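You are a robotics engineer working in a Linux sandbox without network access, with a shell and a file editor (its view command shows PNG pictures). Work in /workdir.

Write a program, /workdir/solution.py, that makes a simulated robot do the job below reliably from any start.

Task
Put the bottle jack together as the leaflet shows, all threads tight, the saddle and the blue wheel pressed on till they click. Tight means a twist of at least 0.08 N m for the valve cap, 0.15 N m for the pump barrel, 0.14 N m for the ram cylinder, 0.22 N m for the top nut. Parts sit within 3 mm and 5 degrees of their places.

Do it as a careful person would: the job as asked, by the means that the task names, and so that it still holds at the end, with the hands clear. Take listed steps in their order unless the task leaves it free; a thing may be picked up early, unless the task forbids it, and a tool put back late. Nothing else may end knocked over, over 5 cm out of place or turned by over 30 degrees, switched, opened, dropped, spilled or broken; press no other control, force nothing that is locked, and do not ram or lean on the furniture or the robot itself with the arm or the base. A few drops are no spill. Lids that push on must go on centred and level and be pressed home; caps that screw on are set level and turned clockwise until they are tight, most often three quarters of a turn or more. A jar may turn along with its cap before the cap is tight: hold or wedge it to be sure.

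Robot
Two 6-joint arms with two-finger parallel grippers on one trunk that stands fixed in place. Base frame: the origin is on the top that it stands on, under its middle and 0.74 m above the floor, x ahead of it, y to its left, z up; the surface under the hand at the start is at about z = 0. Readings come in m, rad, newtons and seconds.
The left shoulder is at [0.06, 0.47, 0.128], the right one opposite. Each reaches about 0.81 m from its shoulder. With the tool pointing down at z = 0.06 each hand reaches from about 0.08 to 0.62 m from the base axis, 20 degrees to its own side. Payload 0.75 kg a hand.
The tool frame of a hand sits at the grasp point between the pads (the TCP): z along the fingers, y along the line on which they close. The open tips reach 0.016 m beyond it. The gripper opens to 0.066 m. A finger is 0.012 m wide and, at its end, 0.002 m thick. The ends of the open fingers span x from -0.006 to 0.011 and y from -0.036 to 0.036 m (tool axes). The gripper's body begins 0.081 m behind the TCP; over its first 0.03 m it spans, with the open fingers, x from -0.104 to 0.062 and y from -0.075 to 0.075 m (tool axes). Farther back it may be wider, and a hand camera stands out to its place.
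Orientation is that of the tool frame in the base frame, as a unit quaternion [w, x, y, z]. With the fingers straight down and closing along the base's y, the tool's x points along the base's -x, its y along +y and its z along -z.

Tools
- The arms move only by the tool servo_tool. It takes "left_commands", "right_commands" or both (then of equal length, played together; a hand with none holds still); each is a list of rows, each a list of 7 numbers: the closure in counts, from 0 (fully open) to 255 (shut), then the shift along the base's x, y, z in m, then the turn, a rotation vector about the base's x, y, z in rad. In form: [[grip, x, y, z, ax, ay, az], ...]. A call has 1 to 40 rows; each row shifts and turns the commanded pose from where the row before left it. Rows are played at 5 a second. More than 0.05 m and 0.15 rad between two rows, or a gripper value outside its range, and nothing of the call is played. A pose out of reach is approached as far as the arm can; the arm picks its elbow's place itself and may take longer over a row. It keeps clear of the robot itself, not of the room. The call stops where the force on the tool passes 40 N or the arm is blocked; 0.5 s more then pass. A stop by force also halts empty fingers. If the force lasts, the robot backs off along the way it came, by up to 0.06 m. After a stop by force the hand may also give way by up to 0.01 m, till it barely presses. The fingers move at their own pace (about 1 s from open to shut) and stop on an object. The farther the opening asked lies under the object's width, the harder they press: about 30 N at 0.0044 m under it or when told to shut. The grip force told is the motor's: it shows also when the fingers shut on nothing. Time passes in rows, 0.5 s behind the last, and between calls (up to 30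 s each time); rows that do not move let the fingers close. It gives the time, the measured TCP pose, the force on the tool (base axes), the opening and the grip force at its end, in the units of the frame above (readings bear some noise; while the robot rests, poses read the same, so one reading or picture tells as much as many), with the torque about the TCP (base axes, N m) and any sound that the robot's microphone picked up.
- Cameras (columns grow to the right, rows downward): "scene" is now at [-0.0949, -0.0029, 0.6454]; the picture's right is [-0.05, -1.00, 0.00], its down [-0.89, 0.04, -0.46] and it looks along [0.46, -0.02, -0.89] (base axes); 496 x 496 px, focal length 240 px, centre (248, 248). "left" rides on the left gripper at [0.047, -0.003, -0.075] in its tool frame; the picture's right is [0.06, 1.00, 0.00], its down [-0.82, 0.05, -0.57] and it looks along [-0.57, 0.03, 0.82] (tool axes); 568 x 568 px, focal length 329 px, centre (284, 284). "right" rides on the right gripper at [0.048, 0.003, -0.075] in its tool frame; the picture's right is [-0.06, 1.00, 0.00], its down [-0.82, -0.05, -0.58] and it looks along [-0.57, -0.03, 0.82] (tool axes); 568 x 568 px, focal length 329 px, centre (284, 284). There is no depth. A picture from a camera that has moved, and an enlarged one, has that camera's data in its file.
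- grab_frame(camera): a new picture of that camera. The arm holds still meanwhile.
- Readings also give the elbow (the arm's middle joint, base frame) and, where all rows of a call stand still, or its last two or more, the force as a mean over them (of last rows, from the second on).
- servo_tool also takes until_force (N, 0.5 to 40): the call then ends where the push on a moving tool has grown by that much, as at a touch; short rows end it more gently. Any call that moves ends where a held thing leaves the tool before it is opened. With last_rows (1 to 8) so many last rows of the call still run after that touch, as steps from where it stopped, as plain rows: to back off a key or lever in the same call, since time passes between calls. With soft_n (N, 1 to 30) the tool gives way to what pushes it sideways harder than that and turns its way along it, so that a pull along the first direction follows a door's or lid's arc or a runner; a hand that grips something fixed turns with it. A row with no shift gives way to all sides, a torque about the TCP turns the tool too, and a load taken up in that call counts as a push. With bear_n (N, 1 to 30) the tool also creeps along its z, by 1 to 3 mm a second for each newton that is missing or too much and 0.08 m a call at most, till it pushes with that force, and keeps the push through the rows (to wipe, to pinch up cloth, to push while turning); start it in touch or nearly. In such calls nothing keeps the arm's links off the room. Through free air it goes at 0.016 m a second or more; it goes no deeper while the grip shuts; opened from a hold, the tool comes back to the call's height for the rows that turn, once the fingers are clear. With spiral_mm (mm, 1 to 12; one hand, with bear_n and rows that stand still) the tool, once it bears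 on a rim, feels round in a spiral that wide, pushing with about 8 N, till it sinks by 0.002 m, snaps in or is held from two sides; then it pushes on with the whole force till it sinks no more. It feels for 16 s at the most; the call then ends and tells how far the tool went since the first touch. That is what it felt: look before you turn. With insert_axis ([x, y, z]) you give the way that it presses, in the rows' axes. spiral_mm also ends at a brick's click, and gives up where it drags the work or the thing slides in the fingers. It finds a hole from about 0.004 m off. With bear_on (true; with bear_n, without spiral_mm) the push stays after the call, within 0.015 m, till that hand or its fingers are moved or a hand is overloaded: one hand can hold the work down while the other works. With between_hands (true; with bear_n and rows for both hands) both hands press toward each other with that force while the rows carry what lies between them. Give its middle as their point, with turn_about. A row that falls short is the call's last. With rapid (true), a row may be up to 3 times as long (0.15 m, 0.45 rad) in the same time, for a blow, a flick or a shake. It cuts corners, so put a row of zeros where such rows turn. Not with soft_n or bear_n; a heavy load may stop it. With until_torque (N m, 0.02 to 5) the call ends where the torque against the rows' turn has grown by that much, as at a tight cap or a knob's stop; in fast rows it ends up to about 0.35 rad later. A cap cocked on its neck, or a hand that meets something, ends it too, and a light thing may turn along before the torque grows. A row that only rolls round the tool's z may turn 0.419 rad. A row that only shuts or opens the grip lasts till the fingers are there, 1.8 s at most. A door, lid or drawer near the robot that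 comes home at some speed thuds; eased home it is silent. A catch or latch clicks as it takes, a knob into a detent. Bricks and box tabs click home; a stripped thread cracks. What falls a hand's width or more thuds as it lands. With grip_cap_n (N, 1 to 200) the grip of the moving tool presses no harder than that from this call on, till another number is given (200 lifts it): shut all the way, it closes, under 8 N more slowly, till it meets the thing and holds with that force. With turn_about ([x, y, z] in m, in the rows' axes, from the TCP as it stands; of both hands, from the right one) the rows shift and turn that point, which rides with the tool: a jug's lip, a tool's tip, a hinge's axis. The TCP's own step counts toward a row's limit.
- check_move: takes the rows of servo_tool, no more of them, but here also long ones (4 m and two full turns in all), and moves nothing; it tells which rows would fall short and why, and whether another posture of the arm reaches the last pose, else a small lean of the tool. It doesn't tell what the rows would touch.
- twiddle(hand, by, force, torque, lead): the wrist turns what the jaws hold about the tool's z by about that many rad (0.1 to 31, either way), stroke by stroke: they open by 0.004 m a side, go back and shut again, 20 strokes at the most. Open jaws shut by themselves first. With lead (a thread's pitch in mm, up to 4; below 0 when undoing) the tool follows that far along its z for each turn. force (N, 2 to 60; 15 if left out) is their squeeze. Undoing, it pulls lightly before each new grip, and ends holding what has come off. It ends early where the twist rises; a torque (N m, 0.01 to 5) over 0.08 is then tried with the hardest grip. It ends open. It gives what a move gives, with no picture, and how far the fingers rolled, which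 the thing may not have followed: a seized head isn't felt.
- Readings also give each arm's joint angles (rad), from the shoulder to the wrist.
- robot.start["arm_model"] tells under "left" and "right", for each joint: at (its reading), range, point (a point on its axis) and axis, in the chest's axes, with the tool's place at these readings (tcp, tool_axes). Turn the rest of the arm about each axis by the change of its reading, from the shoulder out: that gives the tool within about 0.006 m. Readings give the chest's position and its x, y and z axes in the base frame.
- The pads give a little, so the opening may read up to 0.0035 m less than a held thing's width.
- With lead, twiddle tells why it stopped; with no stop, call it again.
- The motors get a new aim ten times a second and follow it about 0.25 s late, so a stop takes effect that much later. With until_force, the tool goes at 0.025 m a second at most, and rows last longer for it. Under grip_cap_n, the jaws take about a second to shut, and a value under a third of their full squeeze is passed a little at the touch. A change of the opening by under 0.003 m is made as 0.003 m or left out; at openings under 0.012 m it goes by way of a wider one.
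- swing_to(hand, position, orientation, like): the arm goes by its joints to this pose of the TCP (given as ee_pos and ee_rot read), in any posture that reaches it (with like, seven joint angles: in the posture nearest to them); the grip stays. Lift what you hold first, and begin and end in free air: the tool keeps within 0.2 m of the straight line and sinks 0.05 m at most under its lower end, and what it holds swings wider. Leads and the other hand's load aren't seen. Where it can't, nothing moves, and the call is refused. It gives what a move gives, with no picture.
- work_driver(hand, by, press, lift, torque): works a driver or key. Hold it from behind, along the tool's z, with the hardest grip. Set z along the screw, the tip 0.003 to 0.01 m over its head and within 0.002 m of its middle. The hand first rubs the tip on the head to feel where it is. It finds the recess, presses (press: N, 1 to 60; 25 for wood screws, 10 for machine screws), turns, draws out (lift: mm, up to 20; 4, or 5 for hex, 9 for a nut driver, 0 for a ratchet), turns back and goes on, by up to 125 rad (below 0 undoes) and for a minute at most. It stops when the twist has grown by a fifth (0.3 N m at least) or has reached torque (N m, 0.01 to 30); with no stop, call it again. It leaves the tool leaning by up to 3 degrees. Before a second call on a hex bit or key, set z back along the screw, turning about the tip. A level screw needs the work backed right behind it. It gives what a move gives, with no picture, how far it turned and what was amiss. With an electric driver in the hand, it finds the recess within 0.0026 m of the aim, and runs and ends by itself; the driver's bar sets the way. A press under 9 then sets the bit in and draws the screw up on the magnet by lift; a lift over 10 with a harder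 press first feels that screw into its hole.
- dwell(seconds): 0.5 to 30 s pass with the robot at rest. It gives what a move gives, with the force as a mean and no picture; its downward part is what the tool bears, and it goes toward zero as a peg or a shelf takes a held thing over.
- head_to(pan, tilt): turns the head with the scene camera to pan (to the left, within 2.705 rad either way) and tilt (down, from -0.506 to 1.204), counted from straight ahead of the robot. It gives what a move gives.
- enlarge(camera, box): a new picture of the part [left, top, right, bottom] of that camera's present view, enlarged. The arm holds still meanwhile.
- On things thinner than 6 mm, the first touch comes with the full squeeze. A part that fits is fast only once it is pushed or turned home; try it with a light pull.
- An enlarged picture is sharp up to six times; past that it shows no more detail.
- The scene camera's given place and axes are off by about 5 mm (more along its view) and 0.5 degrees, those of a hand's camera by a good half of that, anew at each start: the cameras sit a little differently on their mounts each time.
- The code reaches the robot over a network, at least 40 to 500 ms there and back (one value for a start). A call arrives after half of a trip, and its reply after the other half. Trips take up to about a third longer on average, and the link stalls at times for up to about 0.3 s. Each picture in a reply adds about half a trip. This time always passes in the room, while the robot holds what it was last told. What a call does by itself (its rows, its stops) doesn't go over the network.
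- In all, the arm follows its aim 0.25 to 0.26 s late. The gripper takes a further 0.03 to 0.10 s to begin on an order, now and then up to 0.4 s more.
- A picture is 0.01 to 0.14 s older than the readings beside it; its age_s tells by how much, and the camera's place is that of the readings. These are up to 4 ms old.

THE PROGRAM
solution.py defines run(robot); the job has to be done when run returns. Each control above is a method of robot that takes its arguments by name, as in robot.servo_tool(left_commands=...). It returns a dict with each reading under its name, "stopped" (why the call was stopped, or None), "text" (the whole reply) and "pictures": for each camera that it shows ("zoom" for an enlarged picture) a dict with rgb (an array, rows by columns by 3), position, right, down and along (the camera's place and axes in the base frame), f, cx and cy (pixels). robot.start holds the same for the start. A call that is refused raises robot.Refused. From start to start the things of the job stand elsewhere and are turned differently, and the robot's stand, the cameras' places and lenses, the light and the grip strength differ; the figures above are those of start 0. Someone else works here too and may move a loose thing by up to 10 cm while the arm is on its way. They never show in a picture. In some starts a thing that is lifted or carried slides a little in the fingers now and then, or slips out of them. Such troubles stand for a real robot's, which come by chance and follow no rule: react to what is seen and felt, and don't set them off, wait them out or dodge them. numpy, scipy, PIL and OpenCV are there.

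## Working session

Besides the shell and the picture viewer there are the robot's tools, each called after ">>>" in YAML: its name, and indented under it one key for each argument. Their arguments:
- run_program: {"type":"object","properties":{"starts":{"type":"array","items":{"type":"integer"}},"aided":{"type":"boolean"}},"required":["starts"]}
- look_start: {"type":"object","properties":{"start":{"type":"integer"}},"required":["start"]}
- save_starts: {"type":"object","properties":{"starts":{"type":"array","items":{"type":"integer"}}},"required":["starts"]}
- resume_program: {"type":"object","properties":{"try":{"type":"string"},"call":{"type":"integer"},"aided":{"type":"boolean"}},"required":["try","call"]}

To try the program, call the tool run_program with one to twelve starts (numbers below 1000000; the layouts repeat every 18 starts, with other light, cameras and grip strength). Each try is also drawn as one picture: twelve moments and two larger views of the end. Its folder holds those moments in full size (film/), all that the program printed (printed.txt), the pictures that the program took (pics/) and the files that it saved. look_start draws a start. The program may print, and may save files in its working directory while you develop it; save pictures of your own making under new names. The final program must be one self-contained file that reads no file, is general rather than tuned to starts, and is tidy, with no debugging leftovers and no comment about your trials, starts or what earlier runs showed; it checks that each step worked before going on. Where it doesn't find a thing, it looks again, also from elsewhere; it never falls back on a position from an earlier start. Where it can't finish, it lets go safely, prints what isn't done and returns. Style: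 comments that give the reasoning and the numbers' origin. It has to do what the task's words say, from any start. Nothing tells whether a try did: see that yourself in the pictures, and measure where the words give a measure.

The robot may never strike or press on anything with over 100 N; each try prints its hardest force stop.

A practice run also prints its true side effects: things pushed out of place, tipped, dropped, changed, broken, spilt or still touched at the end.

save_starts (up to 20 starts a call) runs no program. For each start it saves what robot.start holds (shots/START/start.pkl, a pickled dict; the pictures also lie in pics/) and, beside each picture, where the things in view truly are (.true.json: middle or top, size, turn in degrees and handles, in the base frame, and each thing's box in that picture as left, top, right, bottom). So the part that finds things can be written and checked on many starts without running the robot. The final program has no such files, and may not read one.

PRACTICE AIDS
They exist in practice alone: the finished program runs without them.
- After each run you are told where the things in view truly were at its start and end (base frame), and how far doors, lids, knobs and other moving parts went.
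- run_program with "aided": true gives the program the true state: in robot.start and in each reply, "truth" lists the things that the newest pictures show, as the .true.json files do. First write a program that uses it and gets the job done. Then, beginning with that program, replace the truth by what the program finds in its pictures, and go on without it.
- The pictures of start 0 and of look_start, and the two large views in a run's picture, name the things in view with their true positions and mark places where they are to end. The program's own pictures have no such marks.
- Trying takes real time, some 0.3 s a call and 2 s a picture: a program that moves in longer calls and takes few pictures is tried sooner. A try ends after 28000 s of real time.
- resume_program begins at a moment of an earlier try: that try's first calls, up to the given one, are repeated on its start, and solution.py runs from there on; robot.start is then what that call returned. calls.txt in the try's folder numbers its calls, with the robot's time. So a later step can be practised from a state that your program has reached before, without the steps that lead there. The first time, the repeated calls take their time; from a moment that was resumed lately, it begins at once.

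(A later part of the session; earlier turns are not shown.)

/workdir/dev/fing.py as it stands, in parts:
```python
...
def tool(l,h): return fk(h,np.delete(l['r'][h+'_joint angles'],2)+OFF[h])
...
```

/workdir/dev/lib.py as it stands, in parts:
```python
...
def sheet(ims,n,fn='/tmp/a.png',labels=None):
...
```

View /tmp/a.png

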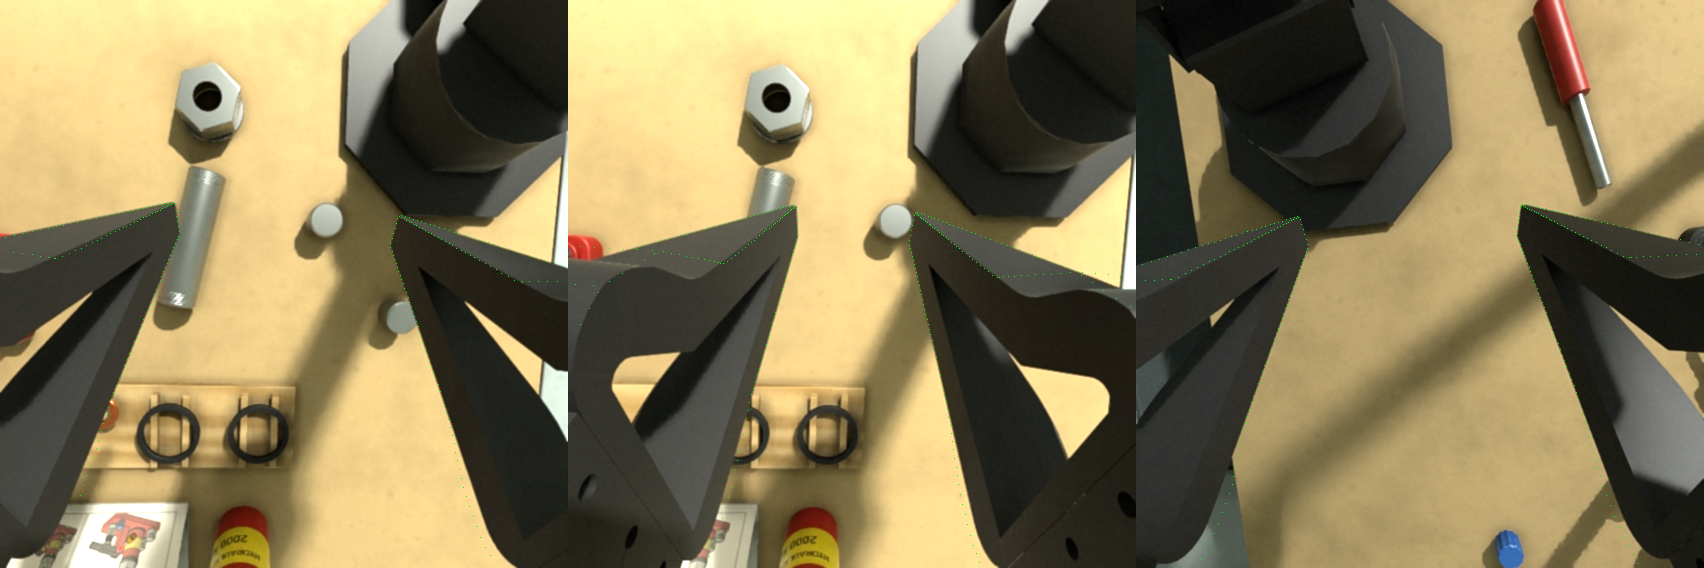

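```bash
cd /workdir
cat > solution.py <<'EOF'
import numpy as np, pickle
from scipy.spatial.transform import Rotation as R
def q(Rm):
    x=Rm.as_quat(); return [x[3],x[0],x[1],x[2]]
D=R.from_quat([0,1,0,0])
def run(robot):
    robot.swing_to(hand='right',position=[0.25,-0.47,0.28],orientation=[0,0,1,0])
    robot.swing_to(hand='left',position=[0.25,0.47,0.28],orientation=[0,0,1,0])
    robot.head_to(pan=0,tilt=1.05)
    r=robot.grab_frame(camera='scene'); full=r['pictures']['scene']; truth=r['truth']; f=full['f']
    side=int(0.5*f); tiles=[]
    top=int(248-0.46*f)
    for i,(v,us) in enumerate(((top,(-1.5,-.5,.5)),(top+side,(-2,-1,0,1)))):
        for u in us:
            u0=int(248+u*side); box=[u0,v,u0+side,v+side]
            box=[int(x) for x in np.clip(box,0,496)] if u0>=0 and u0+side<=496 else ([0,v,side,v+side] if u0<0 else [496-side,v,496,v+side])
            r=robot.enlarge(camera='scene',box=box); tiles.append(r['pictures']['zoom']); truth=truth+r['truth']
    # more truth: things that the hand cameras list
    for h,y in (('left',.3),('right',-.3),('left',.05)):
        if y==.05: robot.swing_to(hand='right',position=[0.25,-0.47,0.28],orientation=[0,0,1,0])
        robot.swing_to(hand=h,position=[0.3,y,0.25],orientation=q(R.from_rotvec([0,0.4,0])*D))
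        truth=truth+robot.grab_frame(camera=h)['truth']
    log=[]
    cmd=np.zeros(6)
    if abs(full['f']-240.6)<.05 or abs(full['f']-208.9)<.05:
        robot.swing_to(hand='left',position=[0.23,0.05,0.2],orientation=q(R.from_rotvec([0,0,-1])*D))
        def go(d,tag):
            nonlocal cmd
            cmd=cmd+d
            r=robot.servo_tool(left_commands=[[0,*map(float,d)]]); r.pop('truth',None); log.append((tag,cmd.copy(),r))
        for i in range(10): go(np.zeros(6),'rest')
        for ax in (2,0,1):
            for sg,n in ((1,10),(-1,16),(1,6)):
                for i in range(n): go(np.eye(6)[ax]*sg*0.0015,f'ax{ax}')
        for i in range(6):
            r=robot.dwell(seconds=3); r.pop('truth',None); log.append(('dwell',cmd.copy(),r))
    pickle.dump(dict(full=full,tiles=tiles,truth=truth,log=log),open('log.pkl','wb'))
EOF
```

```text
(no output)
```

>>> run_program:
  starts: [7,3]
  aided: true

```text
start 7: the program crashed; ended at 20 s after 17 calls; force stops 0; side effects: none; picture: runs/008_start7/film.png
truly, at the start (base frame, m): jack base middle [0.235, 0.009, 0.051], turned -90.0 degrees; check valve middle [0.208, -0.243, 0.012], turned -177.0 degrees; copper washer middle [0.343, 0.158, 0.017], turned -91.0 degrees; return spring middle [0.441, -0.229, 0.01], turned -162.0 degrees; pump plunger middle [0.328, -0.07, 0.021], turned 6.0 degrees; tank seal middle [0.363, 0.296, 0.019], turned -91.0 degrees; tank seal middle [0.362, 0.216, 0.019], turned -91.0 degrees; jack ram middle [0.393, -0.21, 0.073], turned -112.0 degrees; oil tank middle [0.473, 0.281, 0.045], turned -148.0 degrees; pump lever middle [0.36, 0.039, 0.009], turned 16.0 degrees; pivot pin middle [0.327, -0.153, 0.01], turned 114.0 degrees; jack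 handle middle [0.075, -0.26, 0.011], turned -167.0 degrees; valve cap middle [0.17, 0.351, 0.013], turned 36.0 degrees; valve cap middle [0.254, 0.422, 0.013], turned -14.0 degrees; pump barrel middle [0.105, -0.063, 0.013], turned 46.0 degrees; ram cylinder middle [0.189, 0.236, 0.015], turned -14.0 degrees
truly, at the end (base frame, m): jack base middle [0.235, 0.009, 0.051], turned -90.0 degrees; check valve middle [0.208, -0.243, 0.012], turned -177.0 degrees; copper washer middle [0.343, 0.158, 0.017], turned -91.0 degrees; pump plunger middle [0.328, -0.07, 0.021], turned 6.0 degrees; tank seal middle [0.363, 0.296, 0.019], turned -91.0 degrees; tank seal middle [0.362, 0.216, 0.019], turned -91.0 degrees; jack ram middle [0.393, -0.21, 0.073], turned -112.0 degrees; oil tank middle [0.473, 0.281, 0.045], turned -148.0 degrees; pump lever middle [0.36, 0.039, 0.009], turned 16.0 degrees; pivot pin middle [0.327, -0.153, 0.01], turned 114.0 degrees; jack handle middle [0.075, -0.26, 0.011], turned -167.0 degrees; valve cap middle [0.17, 0.351, 0.013], turned 36.0 degrees; valve cap middle [0.254, 0.422, 0.013], turned -14.0 degrees; pump barrel middle [0.105, -0.063, 0.013], turned 46.0 degrees; ram cylinder middle [0.189, 0.236, 0.015], turned -14.0 degrees; top nut middle [0.076, 0.251, 0.013], turned -72.0 degrees
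Traceback (most recent call last):
  File "solution.py", line 21, in run
    robot.swing_to(hand=h,position=[0.3,y,0.25],orientation=q(R.from_rotvec([0,0.4,0])*D))
    ~~~~~~~~~~~~~~^^^^^^^^^^^^^^^^^^^^^^^^^^^^^^^^^^^^^^^^^^^^^^^^^^^^^^^^^^^^^^^^^^^^^^^^
Refused: it found no way there; nothing moved

start 3: the program crashed; ended at 12 s after 17 calls; force stops 0; side effects: none; picture: runs/008_start3/film.png
truly, at the start (base frame, m): jack base middle [0.279, 0.058, 0.051], turned -90.0 degrees; check valve middle [0.366, 0.176, 0.012], turned -30.0 degrees; copper washer middle [0.428, 0.322, 0.017], turned -96.0 degrees; return spring middle [0.36, -0.166, 0.01], turned -20.0 degrees; pump plunger middle [0.474, 0.128, 0.021], turned -127.0 degrees; tank seal middle [0.461, 0.458, 0.019], turned -96.0 degrees; tank seal middle [0.452, 0.378, 0.019], turned -96.0 degrees; jack ram middle [0.52, -0.152, 0.073], turned -67.0 degrees; oil tank middle [0.351, 0.475, 0.045], turned -175.0 degrees; pump lever middle [0.332, -0.095, 0.009], turned -26.0 degrees; pivot pin middle [0.462, 0.024, 0.01], turned 169.0 degrees; jack handle middle [0.338, -0.255, 0.011], turned 33.0 degrees; valve cap middle [0.312, 0.394, 0.013], turned 166.0 degrees; valve cap middle [0.265, 0.199, 0.013], turned 84.0 degrees; pump barrel middle [0.449, -0.07, 0.013], turned -138.0 degrees; ram cylinder middle [0.118, 0.239, 0.015], turned 104.0 degrees
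truly, at the end (base frame, m): jack base middle [0.279, 0.058, 0.051], turned -90.0 degrees; check valve middle [0.191, 0.435, 0.012], turned -42.0 degrees; copper washer middle [0.428, 0.322, 0.017], turned -96.0 degrees; return spring middle [0.36, -0.166, 0.01], turned -20.0 degrees; pump plunger middle [0.474, 0.128, 0.021], turned -127.0 degrees; tank seal middle [0.461, 0.458, 0.019], turned -96.0 degrees; tank seal middle [0.452, 0.378, 0.019], turned -96.0 degrees; jack ram middle [0.52, -0.152, 0.073], turned -67.0 degrees; oil tank middle [0.351, 0.475, 0.045], turned -175.0 degrees; pump lever middle [0.332, -0.095, 0.009], turned -26.0 degrees; pivot pin middle [0.462, 0.024, 0.01], turned 169.0 degrees; jack handle middle [0.338, -0.255, 0.011], turned 33.0 degrees; valve cap middle [0.312, 0.394, 0.013], turned 166.0 degrees; valve cap middle [0.265, 0.199, 0.013], turned 84.0 degrees; pump barrel middle [0.449, -0.07, 0.013], turned -138.0 degrees; ram cylinder middle [0.118, 0.239, 0.015], turned 104.0 degrees
Traceback (most recent call last):
  File "solution.py", line 21, in run
    robot.swing_to(hand=h,position=[0.3,y,0.25],orientation=q(R.from_rotvec([0,0.4,0])*D))
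    ~~~~~~~~~~~~~~^^^^^^^^^^^^^^^^^^^^^^^^^^^^^^^^^^^^^^^^^^^^^^^^^^^^^^^^^^^^^^^^^^^^^^^^
Refused: it found no way there; nothing moved
```

```bash
cd /workdir/dev; cat > /tmp/m.py <<'EOF'
import sys; sys.path.insert(0,'/workdir/dev')
from lib import *
for st in (7,3):
    d=pickle.load(open(f'../runs/008_start{st}/log.pkl','rb'))
    P=np.array([r['left_ee_pos'] for t,c,r in d['log']])*1e3-[230,50,200]; C=np.array([c[:3] for t,c,r in d['log']])*1e3
    F=np.array([r['left_force'] for t,c,r in d['log']]); tg=[t for t,c,r in d['log']]; ck=np.array([r['clock'] for t,c,r in d['log']])
    np.set_printoptions(precision=1,linewidth=250)
    print(st,'dt',np.diff(ck)[:5])
    for t,ax in (('rest',2),('ax2',2),('ax0',0),('ax1',1),('dwell',2)):
        k=[i for i,x in enumerate(tg) if x==t]
        print(t,'cmd',C[k,ax][::2]); print('   pos',P[k,ax][::2]); print('   F  ',F[k,ax][::2])
    print(P[-7:])
EOF
python3 /tmp/m.py
```

```text
Traceback (most recent call last):
  File "/tmp/m.py", line 4, in <module>
    d=pickle.load(open(f'../runs/008_start{st}/log.pkl','rb'))
                  ~~~~^^^^^^^^^^^^^^^^^^^^^^^^^^^^^^^^^^^^^^^
FileNotFoundError: [Errno 2] No such file or directory: '../runs/008_start7/log.pkl'
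```

```bash
cd /workdir; sed -i "s/for h,y in (('left',.3),('right',-.3),('left',.05)):/for h,y in ():/" solution.py
```

```text
(no output)
```

>>> run_program:
  starts: [7,3]
  aided: true

```text
start 7: the program ran to its end; ended at 170 s after 124 calls; force stops 0; side effects: none; picture: runs/009_start7/film.png
truly, at the start (base frame, m): jack base middle [0.235, 0.009, 0.051], turned -90.0 degrees; check valve middle [0.208, -0.243, 0.012], turned -177.0 degrees; copper washer middle [0.343, 0.158, 0.017], turned -91.0 degrees; return spring middle [0.441, -0.229, 0.01], turned -162.0 degrees; pump plunger middle [0.328, -0.07, 0.021], turned 6.0 degrees; tank seal middle [0.363, 0.296, 0.019], turned -91.0 degrees; tank seal middle [0.362, 0.216, 0.019], turned -91.0 degrees; jack ram middle [0.393, -0.21, 0.073], turned -112.0 degrees; oil tank middle [0.473, 0.281, 0.045], turned -148.0 degrees; pump lever middle [0.36, 0.039, 0.009], turned 16.0 degrees; pivot pin middle [0.327, -0.153, 0.01], turned 114.0 degrees; jack handle middle [0.075, -0.26, 0.011], turned -167.0 degrees; valve cap middle [0.17, 0.351, 0.013], turned 36.0 degrees; valve cap middle [0.254, 0.422, 0.013], turned -14.0 degrees; pump barrel middle [0.105, -0.063, 0.013], turned 46.0 degrees; ram cylinder middle [0.189, 0.236, 0.015], turned -14.0 degrees
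truly, at the end (base frame, m): jack base middle [0.235, 0.009, 0.051], turned -90.0 degrees; check valve middle [0.208, -0.243, 0.012], turned -177.0 degrees; copper washer middle [0.343, 0.158, 0.017], turned -91.0 degrees; pump plunger middle [0.328, -0.07, 0.021], turned 6.0 degrees; tank seal middle [0.363, 0.296, 0.019], turned -91.0 degrees; tank seal middle [0.362, 0.216, 0.019], turned -91.0 degrees; jack ram middle [0.393, -0.21, 0.073], turned -112.0 degrees; oil tank middle [0.473, 0.281, 0.045], turned -148.0 degrees; pump lever middle [0.36, 0.039, 0.009], turned 16.0 degrees; pivot pin middle [0.327, -0.153, 0.01], turned 114.0 degrees; jack handle middle [0.075, -0.26, 0.011], turned -167.0 degrees; valve cap middle [0.17, 0.351, 0.013], turned 36.0 degrees; valve cap middle [0.254, 0.422, 0.013], turned -14.0 degrees; pump barrel middle [0.105, -0.063, 0.013], turned 46.0 degrees; ram cylinder middle [0.189, 0.236, 0.015], turned -14.0 degrees; top nut middle [0.076, 0.251, 0.013], turned -72.0 degrees

start 3: the program ran to its end; ended at 124 s after 124 calls; force stops 0; side effects: none; picture: runs/009_start3/film.png
truly, at the start (base frame, m): jack base middle [0.279, 0.058, 0.051], turned -90.0 degrees; check valve middle [0.366, 0.176, 0.012], turned -30.0 degrees; copper washer middle [0.428, 0.322, 0.017], turned -96.0 degrees; return spring middle [0.36, -0.166, 0.01], turned -20.0 degrees; pump plunger middle [0.474, 0.128, 0.021], turned -127.0 degrees; tank seal middle [0.461, 0.458, 0.019], turned -96.0 degrees; tank seal middle [0.452, 0.378, 0.019], turned -96.0 degrees; jack ram middle [0.52, -0.152, 0.073], turned -67.0 degrees; oil tank middle [0.351, 0.475, 0.045], turned -175.0 degrees; pump lever middle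 [0.332, -0.095, 0.009], turned -26.0 degrees; pivot pin middle [0.462, 0.024, 0.01], turned 169.0 degrees; jack handle middle [0.338, -0.255, 0.011], turned 33.0 degrees; valve cap middle [0.312, 0.394, 0.013], turned 166.0 degrees; valve cap middle [0.265, 0.199, 0.013], turned 84.0 degrees; pump barrel middle [0.449, -0.07, 0.013], turned -138.0 degrees; ram cylinder middle [0.118, 0.239, 0.015], turned 104.0 degrees
truly, at the end (base frame, m): jack base middle [0.279, 0.058, 0.051], turned -90.0 degrees; check valve middle [0.366, 0.176, 0.012], turned -30.0 degrees; copper washer middle [0.428, 0.322, 0.017], turned -96.0 degrees; return spring middle [0.36, -0.166, 0.01], turned -20.0 degrees; pump plunger middle [0.474, 0.128, 0.021], turned -127.0 degrees; tank seal middle [0.461, 0.458, 0.019], turned -96.0 degrees; tank seal middle [0.452, 0.378, 0.019], turned -96.0 degrees; jack ram middle [0.52, -0.152, 0.073], turned -67.0 degrees; oil tank middle [0.351, 0.475, 0.045], turned -175.0 degrees; pump lever middle [0.332, -0.095, 0.009], turned -26.0 degrees; pivot pin middle [0.462, 0.024, 0.01], turned 169.0 degrees; jack handle middle [0.338, -0.255, 0.011], turned 33.0 degrees; valve cap middle [0.312, 0.394, 0.013], turned 166.0 degrees; valve cap middle [0.265, 0.199, 0.013], turned 84.0 degrees; pump barrel middle [0.449, -0.07, 0.013], turned -138.0 degrees; ram cylinder middle [0.118, 0.239, 0.015], turned 104.0 degrees
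```

```bash
cd /workdir/dev; sed -i 's/008_/009_/' /tmp/m.py; python3 /tmp/m.py
```

```text
7 dt [1.2 1.3 1.3 1.2 1.3]
rest cmd [0. 0. 0. 0. 0.]
   pos [-6.9 -7.  -7.1 -7.2 -7.3]
   F   [ 0.6 -0.1  0.6 -0.1  0.5]
ax2 cmd [ 1.5  4.5  7.5 10.5 13.5 13.5 10.5  7.5  4.5  1.5 -1.5 -4.5 -7.5 -7.5 -4.5 -1.5]
   pos [ -7.1  -4.3  -1.5   1.6   4.4   4.8   4.8   2.6  -1.2  -3.9  -7.3 -11.1 -13.4 -16.4 -15.7 -13.8]
   F   [-2.9 -2.7 -2.8 -2.2 -3.1 -0.5  2.2  1.5  1.9  1.9  2.4  2.6  1.1  1.1 -3.2 -2.1]
ax0 cmd [ 1.5  4.5  7.5 10.5 13.5 13.5 10.5  7.5  4.5  1.5 -1.5 -4.5 -7.5 -7.5 -4.5 -1.5]
   pos [-0.5  2.3  5.7  8.  11.6 13.  12.6  9.1  7.1  3.9  0.6 -2.2 -5.4 -7.2 -5.6 -3.6]
   F   [-1.7 -2.3 -3.1 -2.9 -3.9 -2.5  0.7  2.2  2.2  3.9  2.3  4.4  2.7  2.3  1.1 -0.9]
ax1 cmd [ 1.5  4.5  7.5 10.5 13.5 13.5 10.5  7.5  4.5  1.5 -1.5 -4.5 -7.5 -7.5 -4.5 -1.5]
   pos [ 0.5  2.3  5.6  8.  11.1 13.4 13.  10.3  7.7  4.3  0.9 -2.  -4.4 -6.5 -5.1 -3.2]
   F   [-5.4 -7.8 -8.2 -8.8 -8.4 -3.7  2.1  6.1  5.7  6.4  6.7  7.   7.   0.1 -6.  -8.2]
dwell cmd [-0. -0. -0.]
   pos [-14.  -13.2 -12.5]
   F   [0.7 1.3 0.3]
[[ -1.   -2.1 -14.4]
 [ -1.   -1.7 -14. ]
 [ -0.9  -1.6 -13.5]
 [ -0.9  -1.2 -13.2]
 [ -0.9  -0.7 -12.9]
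 [ -0.9  -0.5 -12.5]
 [ -0.8  -0.6 -12. ]]
3 dt [0.8 0.9 0.9 0.8 0.9]
rest cmd [0. 0. 0. 0. 0.]
   pos [-7.  -6.9 -6.8 -6.8 -6.7]
   F   [-1.8 -2.1 -1.2 -0.9 -1.5]
ax2 cmd [ 1.5  4.5  7.5 10.5 13.5 13.5 10.5  7.5  4.5  1.5 -1.5 -4.5 -7.5 -7.5 -4.5 -1.5]
   pos [ -6.7  -3.1  -0.9   2.5   6.4   7.4   5.7   2.2  -0.7  -4.1  -7.8 -11.7 -14.1 -15.3 -15.1 -12.2]
   F   [-2.2 -3.2 -0.9 -3.1 -2.7 -1.7  2.5  2.   2.7  2.8  1.9  2.4  2.5  0.1 -3.2 -3.4]
ax0 cmd [ 1.5  4.5  7.5 10.5 13.5 13.5 10.5  7.5  4.5  1.5 -1.5 -4.5 -7.5 -7.5 -4.5 -1.5]
   pos [ 0.   1.9  5.7  8.9 11.7 13.7 12.   8.7  6.8  3.   0.9 -2.8 -6.1 -8.  -5.8 -3.3]
   F   [-3.  -2.  -2.  -1.7 -3.  -0.1  2.4  1.7  1.9  2.3  3.8  3.2  3.7  2.6  0.7  0.3]
ax1 cmd [ 1.5  4.5  7.5 10.5 13.5 13.5 10.5  7.5  4.5  1.5 -1.5 -4.5 -7.5 -7.5 -4.5 -1.5]
   pos [ 0.4  3.3  5.6  8.2 11.2 13.7 11.9 10.4  7.   4.5  1.3 -2.  -5.3 -6.9 -5.  -2.4]
   F   [-1.  -8.6 -7.9 -7.8 -8.2 -4.2  3.1  5.5  6.2  6.5  6.1  6.3  6.2  0.1 -5.4 -8.9]
dwell cmd [-0. -0. -0.]
   pos [-14.3 -13.7 -12.9]
   F   [1.8 0.6 0.7]
[[ -1.2  -1.2 -14.6]
 [ -1.2  -0.8 -14.3]
 [ -0.9  -0.8 -14.1]
 [ -0.8  -0.6 -13.7]
 [ -1.   -0.3 -13.3]
 [ -0.9  -0.2 -12.9]
 [ -0.8  -0.1 -12.3]]
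```

```bash
cd /workdir
cd dev; cat > /tmp/m.py <<'EOF'
import sys; sys.path.insert(0,'/workdir/dev')
from lib import *
d=pickle.load(open(f'../runs/009_start7/log.pkl','rb'))
ts=d['tiles']; print([(t['f'],t['cx'],t['cy']) for t in ts])
cx=max(t['cx'] for t in ts); cy=max(t['cy'] for t in ts)
W=int(round(cx-min(t['cx'] for t in ts)))+496; H=int(round(cy-min(t['cy'] for t in ts)))+496
im=np.zeros((H,W,3),np.uint8)
for t in ts:
    x,y=int(round(cx-t['cx'])),int(round(cy-t['cy'])); im[y:y+496,x:x+496]=t['rgb']
f=cv2.GaussianBlur(im.astype(np.float32),(0,0),1)+8
r=np.log(f[...,0]/f[...,1]); b=np.log(f[...,2]/f[...,1]); l=np.log(f[...,1])
m=[np.median(a[300:700,600:1400]) for a in (r,b,l)]; print(m)
v=np.stack([128+400*(r-m[0]),128+0*l,128+400*(b-m[1])],-1).clip(0,255).astype(np.uint8)
sheet([im[120:900,200:1800],v[120:900,200:1800]],1)
EOF
python3 /tmp/m.py
```

```text
[(994.5, 744.0, 458.8), (994.5, 248.0, 458.8), (994.5, -248.0, 458.8), (994.5, 992.0, -37.2), (994.5, 496.0, -37.2), (994.5, -0.0, -37.2), (994.5, -496.0, -37.2)]
[np.float32(0.062061843), np.float32(-0.29104152), np.float32(4.4131036)]
```

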